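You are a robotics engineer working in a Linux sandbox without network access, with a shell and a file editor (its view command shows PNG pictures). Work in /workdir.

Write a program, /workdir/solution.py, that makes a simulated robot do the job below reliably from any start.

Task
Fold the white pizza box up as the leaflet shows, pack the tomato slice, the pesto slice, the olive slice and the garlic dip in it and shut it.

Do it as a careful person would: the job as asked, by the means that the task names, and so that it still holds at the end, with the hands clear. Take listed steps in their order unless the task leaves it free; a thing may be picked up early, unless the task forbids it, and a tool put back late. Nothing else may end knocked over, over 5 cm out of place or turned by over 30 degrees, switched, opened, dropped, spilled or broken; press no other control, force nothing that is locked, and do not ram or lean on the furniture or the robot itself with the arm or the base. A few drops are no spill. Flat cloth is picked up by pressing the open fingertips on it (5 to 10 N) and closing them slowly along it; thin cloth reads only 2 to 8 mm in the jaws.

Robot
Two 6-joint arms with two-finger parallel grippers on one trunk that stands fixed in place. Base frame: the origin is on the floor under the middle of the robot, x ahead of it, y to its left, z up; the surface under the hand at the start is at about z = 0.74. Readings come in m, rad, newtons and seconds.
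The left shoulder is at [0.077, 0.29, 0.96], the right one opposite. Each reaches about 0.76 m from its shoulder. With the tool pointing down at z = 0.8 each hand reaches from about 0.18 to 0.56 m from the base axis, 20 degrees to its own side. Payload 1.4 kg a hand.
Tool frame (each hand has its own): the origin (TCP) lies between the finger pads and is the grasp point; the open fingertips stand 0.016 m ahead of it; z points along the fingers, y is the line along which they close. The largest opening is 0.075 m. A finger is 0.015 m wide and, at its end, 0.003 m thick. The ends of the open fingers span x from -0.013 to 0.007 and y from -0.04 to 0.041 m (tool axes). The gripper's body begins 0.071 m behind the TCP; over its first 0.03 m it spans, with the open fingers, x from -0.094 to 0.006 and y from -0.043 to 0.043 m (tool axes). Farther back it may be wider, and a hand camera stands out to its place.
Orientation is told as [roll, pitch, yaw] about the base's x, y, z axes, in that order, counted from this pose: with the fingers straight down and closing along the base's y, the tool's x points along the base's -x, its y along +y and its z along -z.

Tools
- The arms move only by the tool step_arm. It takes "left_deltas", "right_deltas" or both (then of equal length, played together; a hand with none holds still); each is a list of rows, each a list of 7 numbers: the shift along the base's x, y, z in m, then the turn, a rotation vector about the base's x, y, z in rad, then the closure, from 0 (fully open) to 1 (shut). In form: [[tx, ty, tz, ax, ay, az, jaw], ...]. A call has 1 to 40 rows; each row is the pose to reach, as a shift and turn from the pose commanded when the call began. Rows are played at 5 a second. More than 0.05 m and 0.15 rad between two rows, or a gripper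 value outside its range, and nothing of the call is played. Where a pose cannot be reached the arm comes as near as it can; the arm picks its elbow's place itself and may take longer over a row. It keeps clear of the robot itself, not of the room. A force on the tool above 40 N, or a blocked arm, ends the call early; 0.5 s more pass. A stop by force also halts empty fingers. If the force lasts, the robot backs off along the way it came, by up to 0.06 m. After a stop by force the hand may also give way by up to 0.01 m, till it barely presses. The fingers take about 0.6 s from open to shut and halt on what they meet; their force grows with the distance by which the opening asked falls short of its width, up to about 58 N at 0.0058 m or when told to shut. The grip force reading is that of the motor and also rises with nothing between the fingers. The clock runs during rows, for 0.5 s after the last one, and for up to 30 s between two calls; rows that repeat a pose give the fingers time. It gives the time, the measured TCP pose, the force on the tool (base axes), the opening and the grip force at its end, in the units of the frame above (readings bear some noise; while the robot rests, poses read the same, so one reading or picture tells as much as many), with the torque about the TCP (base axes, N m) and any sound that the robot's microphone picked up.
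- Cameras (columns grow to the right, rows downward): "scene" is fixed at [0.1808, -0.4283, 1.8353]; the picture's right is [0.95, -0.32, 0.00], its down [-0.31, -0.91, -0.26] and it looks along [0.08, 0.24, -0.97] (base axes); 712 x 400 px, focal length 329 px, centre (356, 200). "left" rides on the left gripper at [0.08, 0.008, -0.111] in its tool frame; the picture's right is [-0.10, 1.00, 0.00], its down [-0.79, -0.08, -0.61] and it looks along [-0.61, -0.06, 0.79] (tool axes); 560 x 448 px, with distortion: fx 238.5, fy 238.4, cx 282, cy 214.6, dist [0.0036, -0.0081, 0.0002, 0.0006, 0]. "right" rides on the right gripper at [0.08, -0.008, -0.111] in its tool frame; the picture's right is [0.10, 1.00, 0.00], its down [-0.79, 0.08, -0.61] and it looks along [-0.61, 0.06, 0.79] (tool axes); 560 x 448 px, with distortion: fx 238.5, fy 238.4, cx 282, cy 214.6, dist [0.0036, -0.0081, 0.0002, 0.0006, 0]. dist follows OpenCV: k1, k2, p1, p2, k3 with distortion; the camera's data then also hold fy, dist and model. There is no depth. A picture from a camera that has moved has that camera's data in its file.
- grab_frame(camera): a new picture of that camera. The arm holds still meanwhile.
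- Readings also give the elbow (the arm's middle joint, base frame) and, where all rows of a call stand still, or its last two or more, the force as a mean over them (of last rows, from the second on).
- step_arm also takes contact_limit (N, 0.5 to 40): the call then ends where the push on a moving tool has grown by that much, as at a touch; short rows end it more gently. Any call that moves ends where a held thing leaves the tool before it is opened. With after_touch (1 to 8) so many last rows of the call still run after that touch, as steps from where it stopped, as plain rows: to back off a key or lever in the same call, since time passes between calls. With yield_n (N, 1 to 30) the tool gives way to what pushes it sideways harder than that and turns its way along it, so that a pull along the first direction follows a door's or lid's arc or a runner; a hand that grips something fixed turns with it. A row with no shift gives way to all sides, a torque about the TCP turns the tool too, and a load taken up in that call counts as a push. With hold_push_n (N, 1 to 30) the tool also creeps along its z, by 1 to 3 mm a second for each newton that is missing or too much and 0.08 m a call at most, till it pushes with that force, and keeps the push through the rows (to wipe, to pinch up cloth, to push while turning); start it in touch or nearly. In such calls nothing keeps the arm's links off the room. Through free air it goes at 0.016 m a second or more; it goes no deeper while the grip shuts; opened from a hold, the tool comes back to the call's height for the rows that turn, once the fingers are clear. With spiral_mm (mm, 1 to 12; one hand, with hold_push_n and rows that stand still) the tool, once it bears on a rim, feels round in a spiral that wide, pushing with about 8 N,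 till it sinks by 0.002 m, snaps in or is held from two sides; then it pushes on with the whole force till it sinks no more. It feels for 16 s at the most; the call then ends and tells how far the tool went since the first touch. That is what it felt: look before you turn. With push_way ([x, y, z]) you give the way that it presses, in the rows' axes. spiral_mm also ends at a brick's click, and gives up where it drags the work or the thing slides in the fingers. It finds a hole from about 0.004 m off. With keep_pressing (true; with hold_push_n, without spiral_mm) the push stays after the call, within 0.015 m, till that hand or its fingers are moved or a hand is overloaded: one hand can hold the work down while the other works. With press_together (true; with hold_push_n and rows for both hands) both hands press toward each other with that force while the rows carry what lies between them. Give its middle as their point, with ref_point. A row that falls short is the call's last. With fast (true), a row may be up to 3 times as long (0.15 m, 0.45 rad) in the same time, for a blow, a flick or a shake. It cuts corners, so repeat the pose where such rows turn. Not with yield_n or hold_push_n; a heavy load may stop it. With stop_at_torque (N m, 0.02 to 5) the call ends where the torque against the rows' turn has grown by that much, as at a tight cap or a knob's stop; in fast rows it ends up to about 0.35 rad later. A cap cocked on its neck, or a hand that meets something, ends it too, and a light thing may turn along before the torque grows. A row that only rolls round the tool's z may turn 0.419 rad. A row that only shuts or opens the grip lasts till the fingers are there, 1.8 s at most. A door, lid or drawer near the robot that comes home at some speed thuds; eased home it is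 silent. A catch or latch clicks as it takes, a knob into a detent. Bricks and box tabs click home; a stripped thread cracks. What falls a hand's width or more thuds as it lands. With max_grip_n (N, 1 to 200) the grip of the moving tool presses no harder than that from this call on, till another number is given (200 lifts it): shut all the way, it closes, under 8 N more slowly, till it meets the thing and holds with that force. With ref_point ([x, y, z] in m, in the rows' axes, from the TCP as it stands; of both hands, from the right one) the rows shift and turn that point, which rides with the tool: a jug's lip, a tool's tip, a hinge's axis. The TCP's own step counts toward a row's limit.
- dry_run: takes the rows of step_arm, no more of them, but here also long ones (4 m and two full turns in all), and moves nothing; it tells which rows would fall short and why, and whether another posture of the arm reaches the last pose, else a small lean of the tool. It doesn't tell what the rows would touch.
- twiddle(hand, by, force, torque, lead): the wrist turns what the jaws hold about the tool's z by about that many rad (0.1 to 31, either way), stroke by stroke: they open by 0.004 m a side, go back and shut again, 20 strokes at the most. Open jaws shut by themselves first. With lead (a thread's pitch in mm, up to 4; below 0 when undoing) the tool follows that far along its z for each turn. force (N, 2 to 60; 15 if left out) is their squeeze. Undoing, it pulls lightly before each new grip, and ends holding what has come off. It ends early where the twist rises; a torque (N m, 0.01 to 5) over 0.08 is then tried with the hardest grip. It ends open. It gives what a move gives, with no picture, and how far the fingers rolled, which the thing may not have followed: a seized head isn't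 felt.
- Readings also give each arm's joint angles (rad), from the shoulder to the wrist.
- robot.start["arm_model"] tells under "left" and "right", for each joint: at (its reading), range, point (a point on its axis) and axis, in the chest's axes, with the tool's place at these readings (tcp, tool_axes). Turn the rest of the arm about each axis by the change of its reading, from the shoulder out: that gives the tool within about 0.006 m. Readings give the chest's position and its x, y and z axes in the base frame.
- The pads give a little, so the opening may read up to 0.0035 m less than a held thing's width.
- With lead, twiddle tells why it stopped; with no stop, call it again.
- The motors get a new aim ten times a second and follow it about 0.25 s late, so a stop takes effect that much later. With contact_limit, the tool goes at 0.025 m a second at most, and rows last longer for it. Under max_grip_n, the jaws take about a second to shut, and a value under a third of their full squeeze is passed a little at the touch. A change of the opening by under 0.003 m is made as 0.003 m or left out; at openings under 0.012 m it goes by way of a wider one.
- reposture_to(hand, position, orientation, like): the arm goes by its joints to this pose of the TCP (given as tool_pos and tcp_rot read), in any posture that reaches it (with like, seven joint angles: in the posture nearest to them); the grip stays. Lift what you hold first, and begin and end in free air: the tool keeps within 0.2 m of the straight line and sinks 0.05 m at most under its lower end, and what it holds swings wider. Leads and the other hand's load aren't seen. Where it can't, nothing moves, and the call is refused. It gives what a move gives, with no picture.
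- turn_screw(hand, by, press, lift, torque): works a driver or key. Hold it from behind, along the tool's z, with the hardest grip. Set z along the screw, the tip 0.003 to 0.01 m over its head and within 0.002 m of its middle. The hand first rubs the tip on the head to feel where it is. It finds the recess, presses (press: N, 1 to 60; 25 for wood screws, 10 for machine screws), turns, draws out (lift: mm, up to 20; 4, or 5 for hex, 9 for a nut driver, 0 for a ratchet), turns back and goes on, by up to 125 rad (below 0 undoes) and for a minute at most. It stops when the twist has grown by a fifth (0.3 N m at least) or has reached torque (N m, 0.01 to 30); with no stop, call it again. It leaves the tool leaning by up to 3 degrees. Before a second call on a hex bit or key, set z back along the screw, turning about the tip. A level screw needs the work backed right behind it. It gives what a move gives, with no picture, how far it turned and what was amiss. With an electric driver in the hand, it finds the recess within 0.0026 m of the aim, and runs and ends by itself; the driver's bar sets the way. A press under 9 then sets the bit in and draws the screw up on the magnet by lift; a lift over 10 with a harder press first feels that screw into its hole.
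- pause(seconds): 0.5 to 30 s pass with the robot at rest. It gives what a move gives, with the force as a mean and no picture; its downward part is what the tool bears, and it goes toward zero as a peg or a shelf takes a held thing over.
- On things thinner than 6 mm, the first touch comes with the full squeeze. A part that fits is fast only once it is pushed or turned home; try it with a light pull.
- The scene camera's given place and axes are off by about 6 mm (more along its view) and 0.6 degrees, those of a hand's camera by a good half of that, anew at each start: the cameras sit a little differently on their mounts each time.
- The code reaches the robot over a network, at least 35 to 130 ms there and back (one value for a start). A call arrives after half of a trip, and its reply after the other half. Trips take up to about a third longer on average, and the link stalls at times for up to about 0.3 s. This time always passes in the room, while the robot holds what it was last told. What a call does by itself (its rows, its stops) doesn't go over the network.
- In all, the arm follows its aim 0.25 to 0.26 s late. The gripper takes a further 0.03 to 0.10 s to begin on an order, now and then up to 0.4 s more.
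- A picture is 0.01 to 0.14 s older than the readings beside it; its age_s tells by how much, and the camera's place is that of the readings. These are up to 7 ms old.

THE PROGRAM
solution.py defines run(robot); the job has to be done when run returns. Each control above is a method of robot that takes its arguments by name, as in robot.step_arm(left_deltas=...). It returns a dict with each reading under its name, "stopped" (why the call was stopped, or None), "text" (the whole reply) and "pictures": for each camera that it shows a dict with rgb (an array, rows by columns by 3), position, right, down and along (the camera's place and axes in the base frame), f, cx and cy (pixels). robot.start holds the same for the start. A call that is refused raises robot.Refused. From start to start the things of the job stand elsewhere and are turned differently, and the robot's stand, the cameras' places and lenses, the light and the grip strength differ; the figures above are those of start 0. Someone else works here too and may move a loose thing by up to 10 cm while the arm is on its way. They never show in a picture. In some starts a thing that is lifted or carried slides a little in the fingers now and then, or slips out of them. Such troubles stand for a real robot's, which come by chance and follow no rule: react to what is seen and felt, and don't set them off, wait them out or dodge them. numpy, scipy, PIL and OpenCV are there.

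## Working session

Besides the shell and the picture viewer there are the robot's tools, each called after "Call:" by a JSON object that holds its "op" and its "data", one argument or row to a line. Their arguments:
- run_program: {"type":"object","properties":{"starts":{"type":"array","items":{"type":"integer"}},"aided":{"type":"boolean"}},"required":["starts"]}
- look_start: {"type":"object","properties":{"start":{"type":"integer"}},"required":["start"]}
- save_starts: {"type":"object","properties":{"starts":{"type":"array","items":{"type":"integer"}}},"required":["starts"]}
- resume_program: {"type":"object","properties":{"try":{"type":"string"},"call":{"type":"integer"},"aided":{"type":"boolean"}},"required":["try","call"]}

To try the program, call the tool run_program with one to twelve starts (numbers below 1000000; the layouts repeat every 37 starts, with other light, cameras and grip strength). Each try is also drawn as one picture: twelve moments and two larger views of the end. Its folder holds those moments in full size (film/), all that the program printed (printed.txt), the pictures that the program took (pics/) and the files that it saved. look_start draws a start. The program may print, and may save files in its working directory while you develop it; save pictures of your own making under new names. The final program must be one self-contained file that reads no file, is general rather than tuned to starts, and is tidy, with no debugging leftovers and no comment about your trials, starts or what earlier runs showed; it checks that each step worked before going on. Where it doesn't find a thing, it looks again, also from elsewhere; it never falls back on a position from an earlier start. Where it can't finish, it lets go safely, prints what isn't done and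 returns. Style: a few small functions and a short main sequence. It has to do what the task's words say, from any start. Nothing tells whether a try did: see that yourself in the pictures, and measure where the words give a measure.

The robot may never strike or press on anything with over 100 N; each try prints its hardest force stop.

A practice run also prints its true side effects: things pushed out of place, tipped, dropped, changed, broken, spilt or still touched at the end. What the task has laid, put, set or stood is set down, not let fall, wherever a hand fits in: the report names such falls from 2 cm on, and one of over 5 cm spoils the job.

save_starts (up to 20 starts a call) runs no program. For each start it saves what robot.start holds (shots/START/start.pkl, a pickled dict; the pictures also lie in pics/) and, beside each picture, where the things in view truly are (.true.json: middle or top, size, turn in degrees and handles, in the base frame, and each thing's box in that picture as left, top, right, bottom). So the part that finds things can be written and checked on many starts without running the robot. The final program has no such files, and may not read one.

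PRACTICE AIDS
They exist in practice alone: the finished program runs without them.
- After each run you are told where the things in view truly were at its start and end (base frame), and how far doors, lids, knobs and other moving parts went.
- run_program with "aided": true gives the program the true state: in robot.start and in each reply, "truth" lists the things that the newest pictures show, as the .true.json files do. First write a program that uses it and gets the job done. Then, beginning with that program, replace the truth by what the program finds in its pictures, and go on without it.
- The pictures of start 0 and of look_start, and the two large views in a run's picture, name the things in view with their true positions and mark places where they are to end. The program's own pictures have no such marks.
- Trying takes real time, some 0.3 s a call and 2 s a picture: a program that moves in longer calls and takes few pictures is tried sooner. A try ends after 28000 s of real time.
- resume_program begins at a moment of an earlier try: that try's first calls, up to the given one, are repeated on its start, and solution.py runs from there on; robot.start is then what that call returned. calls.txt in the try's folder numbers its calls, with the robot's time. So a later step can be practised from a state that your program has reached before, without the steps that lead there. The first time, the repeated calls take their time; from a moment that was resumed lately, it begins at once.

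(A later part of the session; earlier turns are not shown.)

```bash
cd /workdir; cat src/d_find.py src/e_job.py src/f_fold.py
```

```text
def top_view(shot, eye, axes, corner, size, cell, height=TABLE):
    """A picture laid onto a level plane (rows along x, columns along y), and where it has something to show."""
    grid = np.stack([*np.mgrid[:size[0], :size[1]] * cell + np.reshape(corner, (2, 1, 1)), np.full(size, height)], -1)
    pixels = project(shot, eye, axes, grid).astype(np.float32)
    shown = (cv2.remap(shot["clear"], pixels, None, cv2.INTER_NEAREST) > 0) & ((grid - eye) @ axes[:, 2] > 40)
    return cv2.remap(shot["smooth"], pixels, None, cv2.INTER_LINEAR), shown


def stencil(shapes, yaw, half, cell):
    """Flat shapes turned by yaw, drawn about the middle of a square top view."""
    mask = np.zeros((2 * half + 1, 2 * half + 1), np.uint8)
    for corners in shapes:
        cells = (corners @ turn(Z, yaw)[:2, :2].T / cell + half)[:, ::-1]
        cv2.fillPoly(mask, [np.int32(np.round(cells * 16))], 1, shift=4)
    return mask.astype(np.float32)


def find_blank(shot, eye, axes):
    """How well the flat blank is matched in a picture (up to 2), and its place."""
    corner, cell = np.array([0, -900]), 6
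    view, inside = top_view(shot, eye, axes, corner, (160, 260), cell)
    warm = (view[..., 0] - view[..., 2]) / (view[..., 0] + 20)
    card = inside & (warm < 0.22) & (view[..., 2] > 0.55 * np.percentile(view[..., 2][inside], 97))
    look = np.float32(card) - (inside & (warm > 0.28))
    best = (-1, None)
    for yaw in range(-60, 61, 3):
        shape = cv2.dilate(stencil([p.corners for p in PANELS.values()], yaw, 72, cell), None)
        rim = cv2.dilate(shape, None, iterations=4) - shape
        shape = cv2.erode(shape, None)
        score = cv2.filter2D(look, -1, shape / shape.sum() - rim / rim.sum(), borderType=cv2.BORDER_CONSTANT)
        spot = np.unravel_index(score.argmax(), score.shape)
        best = max(best, (score[spot], (*(corner + np.multiply(spot, cell)), yaw)), key=lambda found: found[0])
    return best


DIP = "garlic dip"
SLICES = {"tomato slice": (17, 60), "pesto slice": (-95, -38), "olive slice": (-36, -10)}     # hues, from the wood's
FOODS = [*SLICES, DIP]
HEIGHT = dict(zip(FOODS, (18, 18, 18, 22)))


def outline(name, grown=0):
    """Corners of a piece of food; a slice lies along its own y axis."""
    if name == DIP:
        return (25.5 + grown) * np.c_[cos(np.arange(0, 360, 15)), sin(np.arange(0, 360, 15))]
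    return np.array(whole([(25 + grown, 57.5 + grown), (25 + grown, -57.5 - grown)]))


def colours(rgb):
    """Hue (0 is yellow, 90 red) and saturation."""
    red, green, blue = np.moveaxis(np.log(rgb + 4), -1, 0)
    return np.degrees(np.arctan2(red - green, green - blue)), np.hypot(red - green, green - blue)


def ramp(values, middle, width):
    return np.clip((values - middle) / width + 0.5, 0, 1)


def best_match(look, template, cell, yaws):
    """Score, place in the top view and yaw at which template(yaw) fits best."""
    found = []
    for yaw in yaws:
        score = cv2.filter2D(look.astype(np.float32), -1, template(yaw), borderType=cv2.BORDER_CONSTANT)
        i, j = np.add(np.unravel_index(score[1:-1, 1:-1].argmax(), np.subtract(score.shape, 2)), 1)
        found.append((score[i, j], (i + peak(*score[i - 1:i + 2, j])) * cell, (j + peak(*score[i, j - 1:j + 2])) * cell, yaw))
    return max(found)


def band(inside, outside, yaw, cell):
    """Weights that average over the band between two outlines."""
    weights = cv2.GaussianBlur(np.subtract(*(stencil([shape], yaw, int(100 / cell), cell) for shape in (outside, inside))),
                               (0, 0), 1.5 / cell)
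    return weights / weights.sum()


def find_food(name, shot, eye, axes, middle, reach, level=0):
    """How well (up to about 1) a piece of food is matched within reach of middle, and its place (x, y, yaw)."""
    cell, corner = 1.5 if reach < 150 else 3, np.subtract(middle[:2], reach + 70)
    view, shown = top_view(shot, eye, axes, corner, (int(2 * (reach + 70) / cell),) * 2, cell, TABLE + level + HEIGHT[name])
    hue, rich = colours(view)

    def ring(inner, outer, yaw=0):
        return band(outline(name, inner), outline(name, outer), yaw, cell)

    if name == DIP:
        light = view.sum(2)
        white = (1 - ramp(rich, 0.2, 0.1)) * ramp(light, 0.4 * np.percentile(shot["smooth"].sum(2), 97), 30) * shown
        dark = np.clip(1 - light / (cv2.morphologyEx(light, cv2.MORPH_CLOSE, np.ones((5, 5))) + 10), 0, 0.25) * 4
        look = (cv2.filter2D(np.float32(white), -1, ring(-25, -1) - ring(3, 12))
                + cv2.filter2D(np.float32(dark * white), -1, 1.5 * (ring(-5, -3) - ring(-9, 3))))
        score, x, y, yaw = best_match(look, lambda yaw: np.ones((1, 1)), cell, [0])
        return score, np.r_[corner + (x, y), yaw]
    hues, richness = colours(shot["smooth"][::4, ::4])
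    hue -= np.median(np.r_[hues[(richness > 0.3) & (abs(hues - 35) < 11)], 35])
    look = ramp(hue, SLICES[name][0], 8) * (1 - ramp(hue, SLICES[name][1], 8)) * ramp(rich, 0.25, 0.12) * shown
    rim = -1 if name == "olive slice" else -2.5
    _, x, y, yaw = best_match(look, lambda yaw: ring(rim - 12, rim, yaw) - ring(rim + 1, rim + 9, yaw), cell, range(0, 180, 6))
    below = (eye[:2] - corner - (x, y)) @ turn(Z, yaw)[:2, :2]
    sink = HEIGHT[name] / (eye[2] - TABLE - level) * (name == "olive slice")      # its sides may look like its top

    def shape(grown):
        top = outline(name, grown)
        return cv2.convexHull(np.float32([*top, *(top + (below - top) * sink)]))[:, 0]

    score, x, y, yaw = best_match(look, lambda yaw: ring(rim - 12, rim, yaw) - band(shape(rim + 1), shape(rim + 9), yaw, cell),
                                  cell, yaw + np.arange(-5, 6))
    return score, np.r_[corner + (x, y), yaw]


# ---------------------------------------------------------------- working at the box

REST = {"left": np.array([290.0, 330, 940]), "right": np.array([290.0, -400, 940])}


def facing(heading, lean=(0, 0, 0)):
    """Tool orientation: the camera looks toward heading, the hand leans along the vector lean (degrees long)."""
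    return spin(np.radians(np.cross(Z, lean))) @ turn(Z, heading) @ DOWN


def other(hand):
    return HANDS[hand == "left"]


def bearing(hand, target):
    return np.degrees(np.arctan2(*(target - SHOULDER[hand])[1::-1]))


class Job:
    """The robot's two arms, and what is known of the box and of the food."""

    def __init__(self, robot):
        self.robot, self.sight, self.foods = robot, Sight(robot), {}
        self.arms = {hand: Arm(robot, hand, self.sight.state[FAULT[hand]]) for hand in HANDS}
        reply = robot.pause(seconds=0.5)
        for hand, arm in self.arms.items():
            arm.reply, arm.ordered = reply, read_pose(reply, hand)
            picture = self.grab(hand)
            (eye, axes), (pos, rot) = told_pose(picture), arm.ordered
            self.sight.mount[hand] = rot.T @ (eye - pos), rot.T @ axes
            self.sight.lens[hand] = dict(picture, clear=self.sight.clear_view(hand, picture))

    def grab(self, camera):
        return self.robot.grab_frame(camera=camera)["pictures"][camera]

    @property
    def place(self):
        return self.sight.state[PLACE].copy()

    @property
    def yaw(self):
        return self.sight.state[2]

    def way(self, x, y, z=0):
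        """A direction of the box frame in the base frame."""
        return turn(Z, self.yaw) @ (x, y, z)

    def at(self, x, y, z=0):
        """A point of the box frame in the base frame."""
        return np.r_[self.sight.state[:2], TABLE] + self.way(x, y, z)

    def panel(self, name, angles={}):
        """Origin and axes of a panel's flat coordinates, were these creases at these angles."""
        origins, frames = panel_frames(self.place, [angles.get(other, self.sight.angle(other)) for other in NAMES])
        return origins[NAMES.index(name)], frames[NAMES.index(name)]

    def snap(self, hand, aim):
        self.travel(hand, aim)
        return self.grab(hand)

    def views(self, hand, target):
        """Aims in reach and in free air from which the hand's camera sees target."""
        aims = [view_of(target, bearing(hand, target) + swing, pitch, side, distance) for swing in (-90, -45, 0, 45, 90)
                for pitch in (-15, 5, 25, 45) for side in (-30, 0, 30) for distance in (250, 310)]
        return [aim for aim in aims if self.arms[hand].margin([aim]) > 0.12 and self.room([aim]) > 45]

    def look(self, hand, names=()):
        """Updates the belief from the two views that tell most about the named creases, or from the next best."""
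        origins, frames = panel_frames(self.sight.state[PLACE], self.sight.state[ANGLES])
        target = np.mean([origins[i] + frames[i] @ [*PANELS[NAMES[i]].corners.mean(0), 0]
                          for i in map(NAMES.index, names or ["floor"])], 0)
        aims = self.views(hand, target)
        told = np.array([self.sight.telling(self.sight.lens[hand], aim.point, aim.rot @ self.sight.mount[hand][1], names)
                         for aim in aims])
        for _ in range(3):
            known, pictures = 0, []
            for _ in range(2):
                best = np.argmin(np.sum(1 / (known + told + 2), 1))
                known = known + told[best]
                told[[np.linalg.norm(aim.point - aims[best].point) < 90 for aim in aims]] = 0
                pictures.append(self.snap(hand, aims[best]))
            if self.sight.fit(hand, pictures):
                return
        raise Failed("the box is not to be seen")

    def approach(self, hand, aim):
        """Travels to an aim close over the box, and sees there by how much the fingertips are off."""
        arm, picture, expected = self.arms[hand], self.snap(hand, aim), self.place
        if self.sight.fit(hand, [picture], slack=4):
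            slack, eye = self.sight.state[SLACK], self.sight.camera(hand, picture, self.sight.state)[0]
            arm.trim = slack[:3] + np.cross(slack[3:], arm.where()[0] - eye)
        if np.hypot(*(self.place - expected)[:2]) > 18:
            raise Failed("the box has been moved")

    def travel(self, hand, aim):
        """Brings the hand through free air to an aim, by the lowest way that is clear of the box."""
        arm = self.arms[hand]
        arm.trim = np.zeros(3)
        here = Aim(*arm.where(), arm.ordered_gap)
        tip = aim.point + aim.rot @ np.subtract(here.at, aim.at)
        there = aim._replace(point=tip, at=here.at, push=here.push)

        def room(way):
            poses = [arm.ordered]
            for stop in way:
                poses += arm.poses_to(poses[-1], arm.order_for(stop)[0], 180)
            poses = [true_pose(hand, joints(hand, *pose)[0], arm.fault) for pose in poses]
            return self.room([Aim(*pose, max(here.gap, aim.gap), (0, 0, 0)) for pose in poses])

        def raised(stop, height, ahead=0):
            return stop._replace(point=np.maximum(stop.point, (ahead, -np.inf, TABLE + height)))

        ways = [[there]] + [[raised(here, height), raised(there, height), there] for height in (100, 150, 220, 300)]
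        ways += [[raised(here, height), raised(here, height, ahead), raised(there, height, ahead), raised(there, height), there]
                 for height in (100, 150, 220) for ahead in (320, 370)]
        ways = [way for way in ways if arm.margin(way) > 0] or ways[:1]
        enough = min(25, self.room([here]) - 2, self.room([there]) - 2)
        arm.move(next((way for way in ways if room(way) >= enough), None) or max(ways, key=room), wait=0.2)
        if np.linalg.norm(arm.miss(there)) > 3:
            arm.ordered = read_pose(arm.reply, hand)
            arm.move([there], wait=0.2)

    def room(self, aims, besides=()):
        """Least distance of the hand, beyond its fingertips, from the table and from the box's panels."""
        points = np.vstack([hand_at(aim) for aim in aims])
        frames = zip(PANELS.items(), *panel_frames(self.sight.state[PLACE], self.sight.state[ANGLES]))
        plate = np.maximum(points[:, 0] - PLATE_FRONT + 15, PLATE_BOTTOM - points[:, 2]).min()
        return min(points[:, 2].min() - TABLE, plate, *(distance_to(points, panel, origin, frame).min()
                                                        for (name, panel), origin, frame in frames if name not in besides))

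    def apart(self, hand, aims, partner=None):
        """Least distance between an arm at these aims and the other arm, as it stands or at the aim partner."""
        second = self.arms[other(hand)]
        q = second.order_for(partner)[2] if partner else joints(second.hand, *read_pose(second.reply, second.hand))[0]
        centres, radii = arm_balls(second.hand, q, partner.gap if partner else second.gap)
        balls = [arm_balls(hand, self.arms[hand].order_for(aim)[2], aim.gap) for aim in aims]
        return min((cdist(centres, points) - radii[:, None] - sizes).min() for points, sizes in balls)

    def rest(self, hand):
        if np.linalg.norm(self.arms[hand].where()[0] - REST[hand]) > 15:
            self.travel(hand, Aim(REST[hand], facing(0)))

    def let_go(self, hand):
        """Opens a hand that is down at the work, and lifts it off."""
        arm = self.arms[hand]
        point, rot = arm.where()
        arm.ordered, gap = read_pose(arm.reply, hand), min(OPEN, arm.gap + 20)
        ways = [[Aim(point, rot, gap)] * 4 + [Aim(point + way, rot, gap)] for way in (70 * Z, -70 * rot[:, 2], 20 * Z, 0)]
        if point[2] < TABLE + 110:
            arm.move(max(ways, key=lambda way: min(arm.margin(way), 0)), speed=80)

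    def withdraw(self):
        for step in (self.let_go, self.rest):
            for hand in HANDS:
                with suppress(Failed):
                    step(hand)


def reachable(job, hand, target, rots, path):
    """The first of the orientations, leant toward the shoulder as need be, that keeps path(rot) well in reach."""
    inward = unit((SHOULDER[hand] - target) * (1, 1, 0))
    rots = [spin(np.radians(lean) * np.cross(Z, inward)) @ rot for lean in range(0, 41, 5) for rot in rots]
    return max(rots, key=lambda rot: min(job.arms[hand].margin(path(rot)), 0.12))


def view_of(target, heading, pitch, side, distance):
    """An aim from which a hand's camera sees target in the clear part of its picture."""
    rot = facing(heading, turn(Z, heading) @ (-pitch, side, 0))
    return Aim(target - distance * rot @ unit(np.array([-0.3, 0, 1])), rot, at=(80, 0, -111))


def calibrate(job):
    """Finds the blank, then learns the faults of each arm from several views of it."""
    picture = job.grab("scene")
    score, job.sight.state[PLACE] = find_blank(job.sight.prepare("scene", picture), *told_pose(picture))
    job.sight.fit("scene", [picture])
    job.rest("left")
    for hand, spots in (("right", ((0, 60), (0, -120))), ("left", ((0, 150), (0, 100)))):
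        arm, seen = job.arms[hand], 0
        for i, (swing, pitch, side) in enumerate(((0, 10, 0), (75, 0, 20), (-75, 10, -20), (0, 40, 0), (75, 25, -20), (-75, 30, 20))):
            target = job.at(*spots[i % 2])
            ahead = bearing(hand, target)
            for lean in range(0, 60, 10):
                aim = view_of(target, ahead + swing, pitch, 0, 270)
                tilt = turn(turn(Z, ahead) @ Y, -lean) @ turn(turn(Z, ahead) @ X, side)
                aim = aim._replace(point=target + tilt @ (aim.point - target), rot=tilt @ aim.rot)
                if arm.margin([aim]) > 0.15 and (aim.point + aim.rot @ (-80, 0, 127))[2] > TABLE + 60:
                    picture = job.snap(hand, aim)
                    job.sight.fit(hand, [picture])
                    if seen < 3:
                        job.sight.learn_mount(hand, picture)
                    seen += 1
                    break
        job.rest(hand)


# ---------------------------------------------------------------- creasing a panel that lies on the table

def pinch_gap(anchor, length, fold, lean):
    """Opening at which the outer finger touches a panel, with the inner fingertip `anchor` inside the crease."""
    if fold - lean > 90:
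        return ((anchor - 2) * sin(fold) + 1.5 + 1.5 * cos(fold)) / sin(fold - lean)
    return (anchor - 2) * cos(lean) + length * cos(fold - lean) + 1.5 * sin(fold - lean) - 1.5


def pinch_aims(name, grasp, place):
    """Gives a function that makes the aims of a pinch across a crease of the box at this place."""
    along, sense, tilt = grasp
    out = turn(Z, place[2]) @ [*PANELS[name].out, 0]
    crease = np.cross(Z, out)
    point = [*place[:2], TABLE + CARD] + turn(Z, place[2]) @ [*PANELS[name].hinge, 0] + crease * along
    upright = turn(out, tilt) @ np.array([sense * crease, sense * out, -Z]).T

    def aim(anchor, lean, gap, height=0.0, press=0.0, squeeze=0.0):
        return Aim(point - out * anchor + Z * height, turn(crease, -lean) @ upright, max(0, gap - squeeze),
                   (-6 * np.sign(upright[2, 0].round(2)), -sense * (gap / 2 + 2), TIP), -press * (Z + out * 0.25 * (squeeze > 0)))
    return aim


def best_pinch(job, name, path, spots, tilts=range(-30, 31, 10), later=lambda grasp: []):
    """The pinch that best keeps the aims path(aim) clear of the box, and these and later(grasp) in reach."""
    def rate(grasp):
        aims = path(pinch_aims(name, grasp, job.place))
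        return job.arms["right"].margin(aims + later(grasp)), job.room(aims[1:], (name, "inner wall"))

    def cost(grasp):
        margin, room = rate(grasp)
        return abs(grasp[2]) / 300 + abs(grasp[0]) / 1000 - min(margin, 0.2) - min(room, 6) / 20 + 10 * (margin < 0.02)

    return min(((along, sense, tilt) for along in spots for sense in (1, -1) for tilt in tilts), key=cost)


def land(arm, aim, press):
    """Sets the fingertips down and presses; aim(height, press) makes the aims. Gives the height at which they rest."""
    arm.move([aim(4, 0), aim(-1, 0), aim(-1, 2), aim(-1, 6)], speed=90)
    level = arm.miss(aim(0, 6))[2]
    arm.move([aim(level, share * press) for share in (0.5, 0.7, 0.85, 1)])
    return level


def nudge(job, name, length, fold, bend):
    """Holds the card down with the inner finger, and rolls the panel up with the outer one, by bend at most."""
    arm = job.arms["right"]
    anchor, rise = min(length, 71 - length * cos(fold)), length * sin(fold)
    start, roll, press = (-2, 30, 20) if fold < 3 else (0, 38, 19) if fold < 18 else (0, 37, 18)
    steep, gap = fold > 34, pinch_gap(anchor, length, fold, start)
    wide = min(OPEN, gap + 9)
    grasp = best_pinch(job, name, lambda aim: [aim(anchor, 0, OPEN, 80), aim(anchor, start, wide, 0, press),
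                                               aim(anchor, roll, 55, 0, press), aim(anchor, roll, 15 if steep else 55, 0, press)],
                       (-50, -25, 0, 25, 50) if "side" in name else (-25, 0, 20))
    job.approach("right", pinch_aims(name, grasp, job.place)(anchor, start, OPEN, rise + 20))
    aim = pinch_aims(name, grasp, job.place)
    level = land(arm, lambda height, push: aim(anchor, start, wide, height, push), press)
    if fold < 3:
        inner = np.array(aim(anchor, start, wide).at)
        start += np.degrees((arm.where(inner)[0][2] - arm.where(inner * (1, -1, 1))[0][2] - 2.3) / wide)
        arm.move([aim(anchor, start, wide, level, press)])
    arm.move([aim(anchor, start, 71 if wide > 71 else gap, level, press)]
             + [aim(anchor, start, gap, level, press, 8 if fold < 8 else 5)] * 3, grip=13)
    note(None, f'{name} {fold:.0f} {grasp} lev {level:.1f} gap {arm.gap:.0f}/{gap:.0f}', end=' ')
    inside, path = anchor + (arm.gap - gap) * (not steep), []
    for lean in np.arange(roll, start + 1, -4)[::-1]:
        top = min(bend, lean + np.degrees(np.arcsin(min(1, (inside * sin(lean) + rise) / length))))
        gap = pinch_gap(inside, length, top, lean)
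        path.append(aim(anchor, lean, gap, level, press, 8 - 3 * lean / roll if fold < 8 else 2 + 2 * lean / roll * (not steep)))
    if steep:
        top = min(bend, roll + np.degrees(np.arccos((2.3 - inside) * cos(roll) / length)))
        path += [aim(anchor, roll, width, level, press, 2) for width in np.arange(pinch_gap(inside - 2, length, top, roll), gap, 3.2)[::-1]]
    held = arm.move(path, wait=9 if steep else 5 * (fold >= 3), grip=20 if steep else 13)
    note(None, f'top {top:.0f} is {job.robot.angle(name):.0f}', end=' ')
    if held:
        arm.move([aim(anchor, lean, gap, level, push) for lean, gap, push in
                  np.linspace((roll, arm.gap + 3, press), (roll / 2, max(arm.gap + 12, 55), 6), 7)])
    point, rot = arm.where()
    arm.move([Aim(point + 5 * Z, rot, min(OPEN, arm.gap + 8)), Aim(point + 25 * Z, rot), aim(anchor, 0, OPEN, 70)])
    return min(0.72 * top - 12, 86)


def crease(job, name, length, bend, goal):
    """Works on a crease till it stays at goal or beyond."""
    seen = "inner wall" if name == "wall top" else name
    for _ in range(10):
        fold = job.sight.angle(seen)
        if fold > goal:
            return
        bend = min(bend + 5 * (fold > 0.55 * bend), 158)
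        job.sight.expect(seen, nudge(job, name, length, fold, bend), 12)
        for other_name, panel in PANELS.items():
            if name in (other_name, panel.parent) and other_name != seen and (name != seen or job.sight.angle(seen) > 70):
                job.sight.expect(other_name, -8 if name == seen else 3, 3.9)
        job.sight.loosen(10, 3)
        job.look("right", [seen])
        note(job, f'-> {job.sight.angle(seen):.0f}', seen)
    raise Failed(f"the {name} does not stay up")


def take_wall(job, name, spots, tilts=range(-30, 31, 10), later=lambda grasp: []):
    """Shuts the right hand on an upright side wall. Gives the grasp."""
    arm = job.arms["right"]
    grasp = best_pinch(job, name, lambda aim: [aim(20, 0, 40, 75), aim(20, 0, 40, 20)], spots, tilts, later)
    job.approach("right", pinch_aims(name, grasp, job.place)(37, 0, OPEN, 70))
    aim = pinch_aims(name, grasp, job.place)
    arm.move([aim(20, 0, 36, 60), aim(20, 0, 36, 15), aim(2, 0, 0, 15)], speed=120, wait=1.6, grip=50)
    if not 0.3 < arm.gap < 8:
        let_wall_go(job, name, grasp)
        raise Failed(f"the fingers missed the {name}")
    return grasp


def let_wall_go(job, name, grasp):
    aim = pinch_aims(name, grasp, job.place)
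    job.arms["right"].move([aim(17, 0, 30, 15)] * 3 + [aim(17, 0, 30, 70)], speed=120)


def shift(job, goal):
    """Takes the box by its far side and slides it to goal, turning it early on the way."""
    for _ in range(4):
        if np.hypot(*(goal - job.place)[:2]) < 12 and abs(goal[2] - job.yaw) < 3.5:
            return
        grasp = take_wall(job, "far side", (-30, 0, 30),
                          later=lambda grasp: [pinch_aims("far side", grasp, goal)(20, 0, 40, height) for height in (20, 75)])
        places = job.place + (goal - job.place) * np.minimum(np.outer(np.linspace(0, 1, 7), (1, 1, 2)), 1)
        job.arms["right"].move([pinch_aims("far side", grasp, place)(2, 0, 0, 15.5) for place in places], speed=80, wait=0.4)
        job.sight.state[PLACE] = goal
        let_wall_go(job, "far side", grasp)
        job.sight.loosen(6, 3)
        job.look("right", ["far side"])
        note(job, f'shifted {job.place}')
    raise Failed("the box does not come to its place")


def drag(job):
    """Slides the blank under two fingertips to where the right hand reaches round both its sides."""
    arm = job.arms["right"]
    for _ in range(5):
        step = np.r_[np.clip(job.place[:2], (385, -380), (410, -150)) - job.place[:2], 0]
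        if abs(step[0]) < 16 and abs(step[1]) < 35:
            return
        spot = job.at(0, 0, CARD)

        def aim(rot, share, height, press=0):
            return Aim(spot + share * step + height * Z, rot, push=press * (0.35 * (share > 0) * unit(step) - Z))

        rot = reachable(job, "right", spot, [facing(bearing("right", spot))], lambda rot: [aim(rot, 0, 70), aim(rot, 0, 0, 14)])
        job.approach("right", aim(rot, 0, 70))
        level = land(arm, lambda height, press: aim(rot, 0, height, press), 14)
        arm.move([aim(rot, share, level, 14) for share in np.linspace(0.1, 1, 6)], speed=60, wait=0.2)
        arm.move([aim(rot, 1, 2), aim(rot, 1, 20)], speed=60)
        job.sight.state[PLACE] += step
        job.sight.loosen(15, 4)
        job.look("right")
        note(job, f'drag {step} level {level:.1f} {job.place}')
    raise Failed("the blank does not slide")
```

```bash
cd /workdir; cat src/g_two.py
```

```text
# ---------------------------------------------------------------- one hand holds the box, the other folds

SHUT_TIP = np.array([(x, s * y, z) for xs, y, z in (((-6, 6), 3, TIP), ((-20, 6), 7, 0)) for x in xs for s in (1, -1)])
HEEL = np.array([-93, 0, -64.7])             # the corner of the gripper's body that lies behind the fingers
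ROLL = ["front wall", "wall top", "inner wall"]


def side_of(hand):
    return 1 if hand == "left" else -1


def hold(job, hand, y, z=CARD, press=20):
    """Presses the box onto the table with the shut fingertips, leaning away from the other hand. Gives the way out."""
    def aim(height, push, rot):
        return Aim(job.at(0, y, z + height), rot, 4, push=-push * Z)

    rot = reachable(job, hand, job.at(0, y), [facing(job.yaw, job.way(0, 22 * side_of(hand)))],
                    lambda rot: [aim(0, press, rot), aim(85, 0, rot)])
    job.approach(hand, aim(85, 0, rot)._replace(gap=OPEN))
    job.arms[hand].move([aim(85, 0, rot)] * 3)
    level = land(job.arms[hand], lambda height, push: aim(height, push, rot), press)
    note(None, f'hold {level:.1f}', end=' ')
    return [aim(level, press / 2, rot), aim(level + 3, 0, rot), aim(80, 0, rot)]


def sweep(job, name, spot, rot, angles, force):
    """Aims that lower the shut fingertips behind a panel and push it, at a spot on it, through these angles."""
    def aim(angle, push=0, height=0):
        origin, frame = job.panel(name, {name: angle})
        normal = frame[:, 2]
        reach = ((SHUT_TIP - (0, 0, TIP)) @ rot.T @ normal).max()
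        return Aim(origin + frame @ (*spot, -CARD / 2) - reach * normal + height * Z, rot, 0, push=push * normal)

    return [aim(angles[0] - 14, height=38), aim(angles[0] - 14)] + [aim(angle, force) for angle in angles]


def fold_ear(job, hand, name, bend):
    """Sweeps an ear round its crease and holds it bent."""
    arm, spot = job.arms[hand], np.sign(PANELS[name].hinge) * (125, 137)

    def path(rot):
        return sweep(job, name, spot, rot, np.linspace(job.sight.angle(name), bend, 16), 1.5)

    rots = [facing(job.yaw - side_of(hand) * 90, job.way(x, 30 * side_of(hand))) for x in (0, 10)]
    first = path(reachable(job, hand, path(DOWN)[0].point, rots, path))[0]
    job.approach(hand, first._replace(point=first.point + 8 * Z, gap=OPEN))
    bending = path(first.rot)
    arm.move(bending[:1] * 3 + bending[1:], speed=100, wait=9)
    note(job, f'{name} miss {arm.miss(bending[-1])}', name, PANELS[name].parent, hand=hand)
    arm.move(sweep(job, name, spot, first.rot, np.linspace(85, bend, 6), 0)[::-1], speed=100)
    job.sight.expect(name, 0.6 * bend, 8)


def fold_front_ear(job, side):
    """The right hand holds a side wall upright, the left one folds its ear in."""
    wall, ear, sign = side + " side", side + " front ear", 1 if side == "far" else -1
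    for _ in range(3):
        grasp = take_wall(job, wall, [-65 * sign], [30 * sign])
        job.sight.expect(wall, 90, 2)
        fold_ear(job, "left", ear, 146)
        job.rest("left")
        let_wall_go(job, wall, grasp)
        job.sight.expect(wall, 88, 3)
        job.sight.loosen(5, 2)
        job.look("right", [ear])
        note(job, f'-> {job.sight.angle(ear):.0f}', ear, wall)
        if job.sight.angle(ear) > 76:
            return
    raise Failed(f"the {ear} does not stay in")


def fold_back_ears(job):
    """The left hand holds the floor down, the right one folds the ears in."""
    names = [side + " back ear" for side in ("far", "near")]
    for _ in range(3):
        job.rest("right")
        leave = hold(job, "left", 35)
        for name in names:
            if job.sight.angle(name) < 76:
                fold_ear(job, "right", name, 144)
        job.arms["left"].move(leave)
        job.rest("left")
        job.sight.loosen(4, 2)
        job.look("right", names)
        note(job, f'-> {[round(job.sight.angle(name)) for name in names]}', *names)
        if min(map(job.sight.angle, names)) > 76:
            return
    raise Failed("the back ears do not stay in")


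def roll_aim(job, x, tilt, wall, top, inner, radius, lean, push, spare):
    """The inner fingertip pushes on the inner wall; the outer one stands off the front wall by spare."""
    origin, frame = job.panel("inner wall", dict(zip(ROLL, (wall, top, inner))))
    point, forward = origin + frame @ (x, 156.5 + radius, -CARD / 2 - 1.5), job.way(0, 1)
    gap = np.clip(((job.at(0, 98 + 53 * cos(wall) + spare) - point) @ forward - 1.5) / cos(lean), 0, OPEN)
    force = push * frame[:, 2]
    if spare <= 0 and wall > 89:
        force = force * Z - 3 * forward
    return Aim(point, turn(forward, tilt) @ facing(job.yaw, lean * forward), gap, (-3, -gap / 2 - 1.5, TIP), force)


def roll_over(job):
    """Lifts the front wall by its free end and rolls that over the ears; False if the hand was stopped."""
    arm, (wall, top, inner) = job.arms["left"], map(job.sight.angle, ROLL)
    keys = [(-55, 20, 90, 25, 75, 37, 22, 7, 2), (-58, 26, 90, 30, 115, 36, 6, 7, 0), (-58, 26, 90, 55, 120, 34, 0, 0, -1)]
    if wall + top + inner < 60:
        keys = [(0, 0, wall + 8, top, inner + 5, 42, 43, 2, -30), (-20, 3, 45, top + 8, inner + 12, 38, 40, 4, -20),
                (-45, 12, 90, 20, inner + 30, 37, 30, 5, 10)] + keys
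        edge, rot = 96.5 + 53 * cos(wall) + 57.5 * cos(wall + top + inner), roll_aim(job, *keys[0]).rot
        job.approach("left", Aim(job.at(0, edge + 25, 75), rot))
        scoop = ((25, 60),) * 3 + ((22, 5), (10, 4), (-3, 5))
        if not arm.move([Aim(job.at(0, edge + out, height), rot, 0) for out, height in scoop], speed=100):
            return False
    else:
        keys = [(-45, 12, wall, top, inner - 20, 40, 30, 0, 14), (-50, 16, (wall + 90) / 2, top, inner, 38, 26, 5, 8)] + keys
        job.approach("left", roll_aim(job, *keys[0])._replace(point=roll_aim(job, *keys[0]).point + 40 * Z, gap=OPEN))
    return arm.move([roll_aim(job, *key) for a, b in zip(keys, keys[1:]) for key in np.linspace(a, b, 7)[1:]], speed=70, grip=25)


def press_tabs(job):
    """The gripper's heel presses on the rolled wall while the fingers work it to and fro, till both tabs click home."""
    arm = job.arms["left"]

    def heel(push, gap, height=0):
        aims = [Aim(job.at(55, 92.5, 58 + height), facing(job.yaw, job.way(lean, 0)), gap, HEEL, -push * Z) for lean in range(26, 18, -1)]
        return max(aims, key=lambda aim: min(arm.margin([aim._replace(push=-29 * Z), aim._replace(push=0 * Z)]), 0.03))

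    arm.move([heel(5, 0)], speed=40, wait=1.4, grip=58)
    for push, grip in ((22, 13), (24, 15), (26, 14), (24, 17), (28, 15), (28, 12), (26, 20), (29, 14), (29, 17)):
        if arm.clicks < 2:
            arm.move([heel(8, 14)] * 2 + [heel(push, 14)], speed=40, wait=2)
            arm.move([heel(8, 0), heel(push, 0)], wait=2.8, grip=grip)
            note(job, f'  {push} {grip} clicks {arm.clicks}', *ROLL, hand='left')
    gap = 25 if arm.clicks else 60
    if arm.clicks:
        arm.move([heel(28, 11)], wait=1.6)
    arm.move([heel(10, 11), heel(0, gap, 5), heel(0, gap, 5), heel(0, gap, 5),
              Aim(job.at(-55, 92 - 15 * (not arm.clicks), 75 + 25 * (not arm.clicks)), facing(job.yaw), gap)], speed=100)


def roll_front(job):
    """The right hand holds the floor down, the left one rolls the front wall over and locks it."""
    job.rest("left")
    leave = hold(job, "right", -40, press=24)
    job.arms["left"].clicks = 0
    if roll_over(job):
        press_tabs(job)
    else:
        job.let_go("left")
    job.arms["right"].move(leave)
    locked = job.arms["left"].clicks > 0
    for name, angle in zip(ROLL, (90, 88, 92) if locked else (55, 28, 72)):
        job.sight.expect(name, angle, 2 if locked else 10)
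    job.rest("left")
    job.sight.loosen(4, 2)
    job.look("right", ROLL)
    note(job, f'-> {[round(job.sight.angle(name)) for name in ROLL]}', *ROLL)
    if sum(map(job.sight.angle, ROLL)) < 250:
        raise Failed("the front wall's tabs do not lock")


def raise_lid(job):
    """Takes the lid by its flap and swings it up together with the back wall."""
    def aim(grasp, angle, gap=0, out=0):
        held, hinge, pivot = pinch_aims("flap", grasp, job.place)(2, 0, gap, 15), job.way(-1, 0), job.at(0, -96.5, CARD / 2)
        rot = turn(hinge, min(angle * 0.8, 42)) @ held.rot
        return Aim(pivot + turn(hinge, angle) @ (held.point - pivot) - out * rot[:, 2], rot, gap, (held.at[0], 0, TIP))

    arm = job.arms["right"]
    job.rest("right")
    leave = hold(job, "left", 35)
    grasp = take_wall(job, "flap", (-20, 0, 20), later=lambda grasp: [aim(grasp, 90), aim(grasp, 45, 40, 50)])
    arm.move([aim(grasp, angle) for angle in np.linspace(0, 88, 13)], speed=120, wait=1)
    note(job, f'up {arm.miss(aim(grasp, 90))}', 'back wall', 'lid', 'flap')
    arm.move([aim(grasp, angle) for angle in np.linspace(88, 45, 6)] + [aim(grasp, 45, 40)] * 3 + [aim(grasp, 45, 40, 50)], speed=120)
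    job.arms["left"].move(leave)
    for name, angle, spread in (("back wall", 25, 10), ("lid", 0, 3.9), ("flap", 80, 3.9)):
        job.sight.expect(name, angle, spread)
    job.rest("left")
    job.sight.loosen(4, 2)
    job.look("right", ["back wall", "lid"])
    note(job, f"-> {job.sight.angle('back wall'):.0f} {job.sight.angle('lid'):.0f}", 'back wall', 'lid', 'flap')
    if job.sight.angle("back wall") < 10:
        raise Failed("the lid does not stay raised")


def shut_lid(job):
    """The left fingers hold the front wall and guide the flap in, while the right ones push the lid over."""
    def aim(wall, lid, radius, lean, off, push=1.5):
        origin, frame = job.panel("lid", {"back wall": wall, "lid": lid})
        return Aim(origin + frame @ (0, -149.5 - radius, -off), facing(job.yaw, job.way(-15, -lean)), 0, push=push * frame[:, 2])

    arm, wall, lid = job.arms["right"], job.sight.angle("back wall"), job.sight.angle("lid")
    leave = hold(job, "left", 90, 55, press=12)
    job.travel("right", aim(wall, lid, 215, 35, 35, 0))
    keys = [(wall, lid, 165, 35, 10), (90, lid, 165, 30, 5), (90, 45, 140, 22, 3), (90, 82, 110, 20, 2)]
    path = [aim(*key) for a, b in zip(keys, keys[1:]) for key in np.linspace(a, b, 9)[1:]]
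    arm.move([aim(wall, lid, 165, 35, 35, 0)] + path, speed=100, wait=0.4)
    note(job, 'tucked', 'back wall', 'lid', 'flap', 'far wing', 'near wing')
    job.arms["left"].move(leave)
    job.rest("left")
    for push, wait in ((4, 1), (10, 1), (18, 1), (5, 8)):
        arm.move([aim(90, 90, 130, 15, 1.5, push)], speed=60, wait=wait)
        note(job, f'push {push}', 'back wall', 'lid', 'flap', 'far wing', 'near wing')
    arm.move([aim(90, 90, 130, 15, off, 0) for off in (1.5, 40)], speed=40, wait=3)
    for name in ("back wall", "lid", "flap", "far wing", "near wing"):
        job.sight.expect(name, 90, 10 if name == "lid" else 2)
    job.sight.loosen(8, 2)
    job.look("right", ["lid"])
    note(job, f"-> {job.sight.angle('lid'):.0f}", 'back wall', 'lid', 'flap', 'far wing', 'near wing')
    if job.sight.angle("lid") < 84:
        raise Failed("the lid does not stay shut")
```

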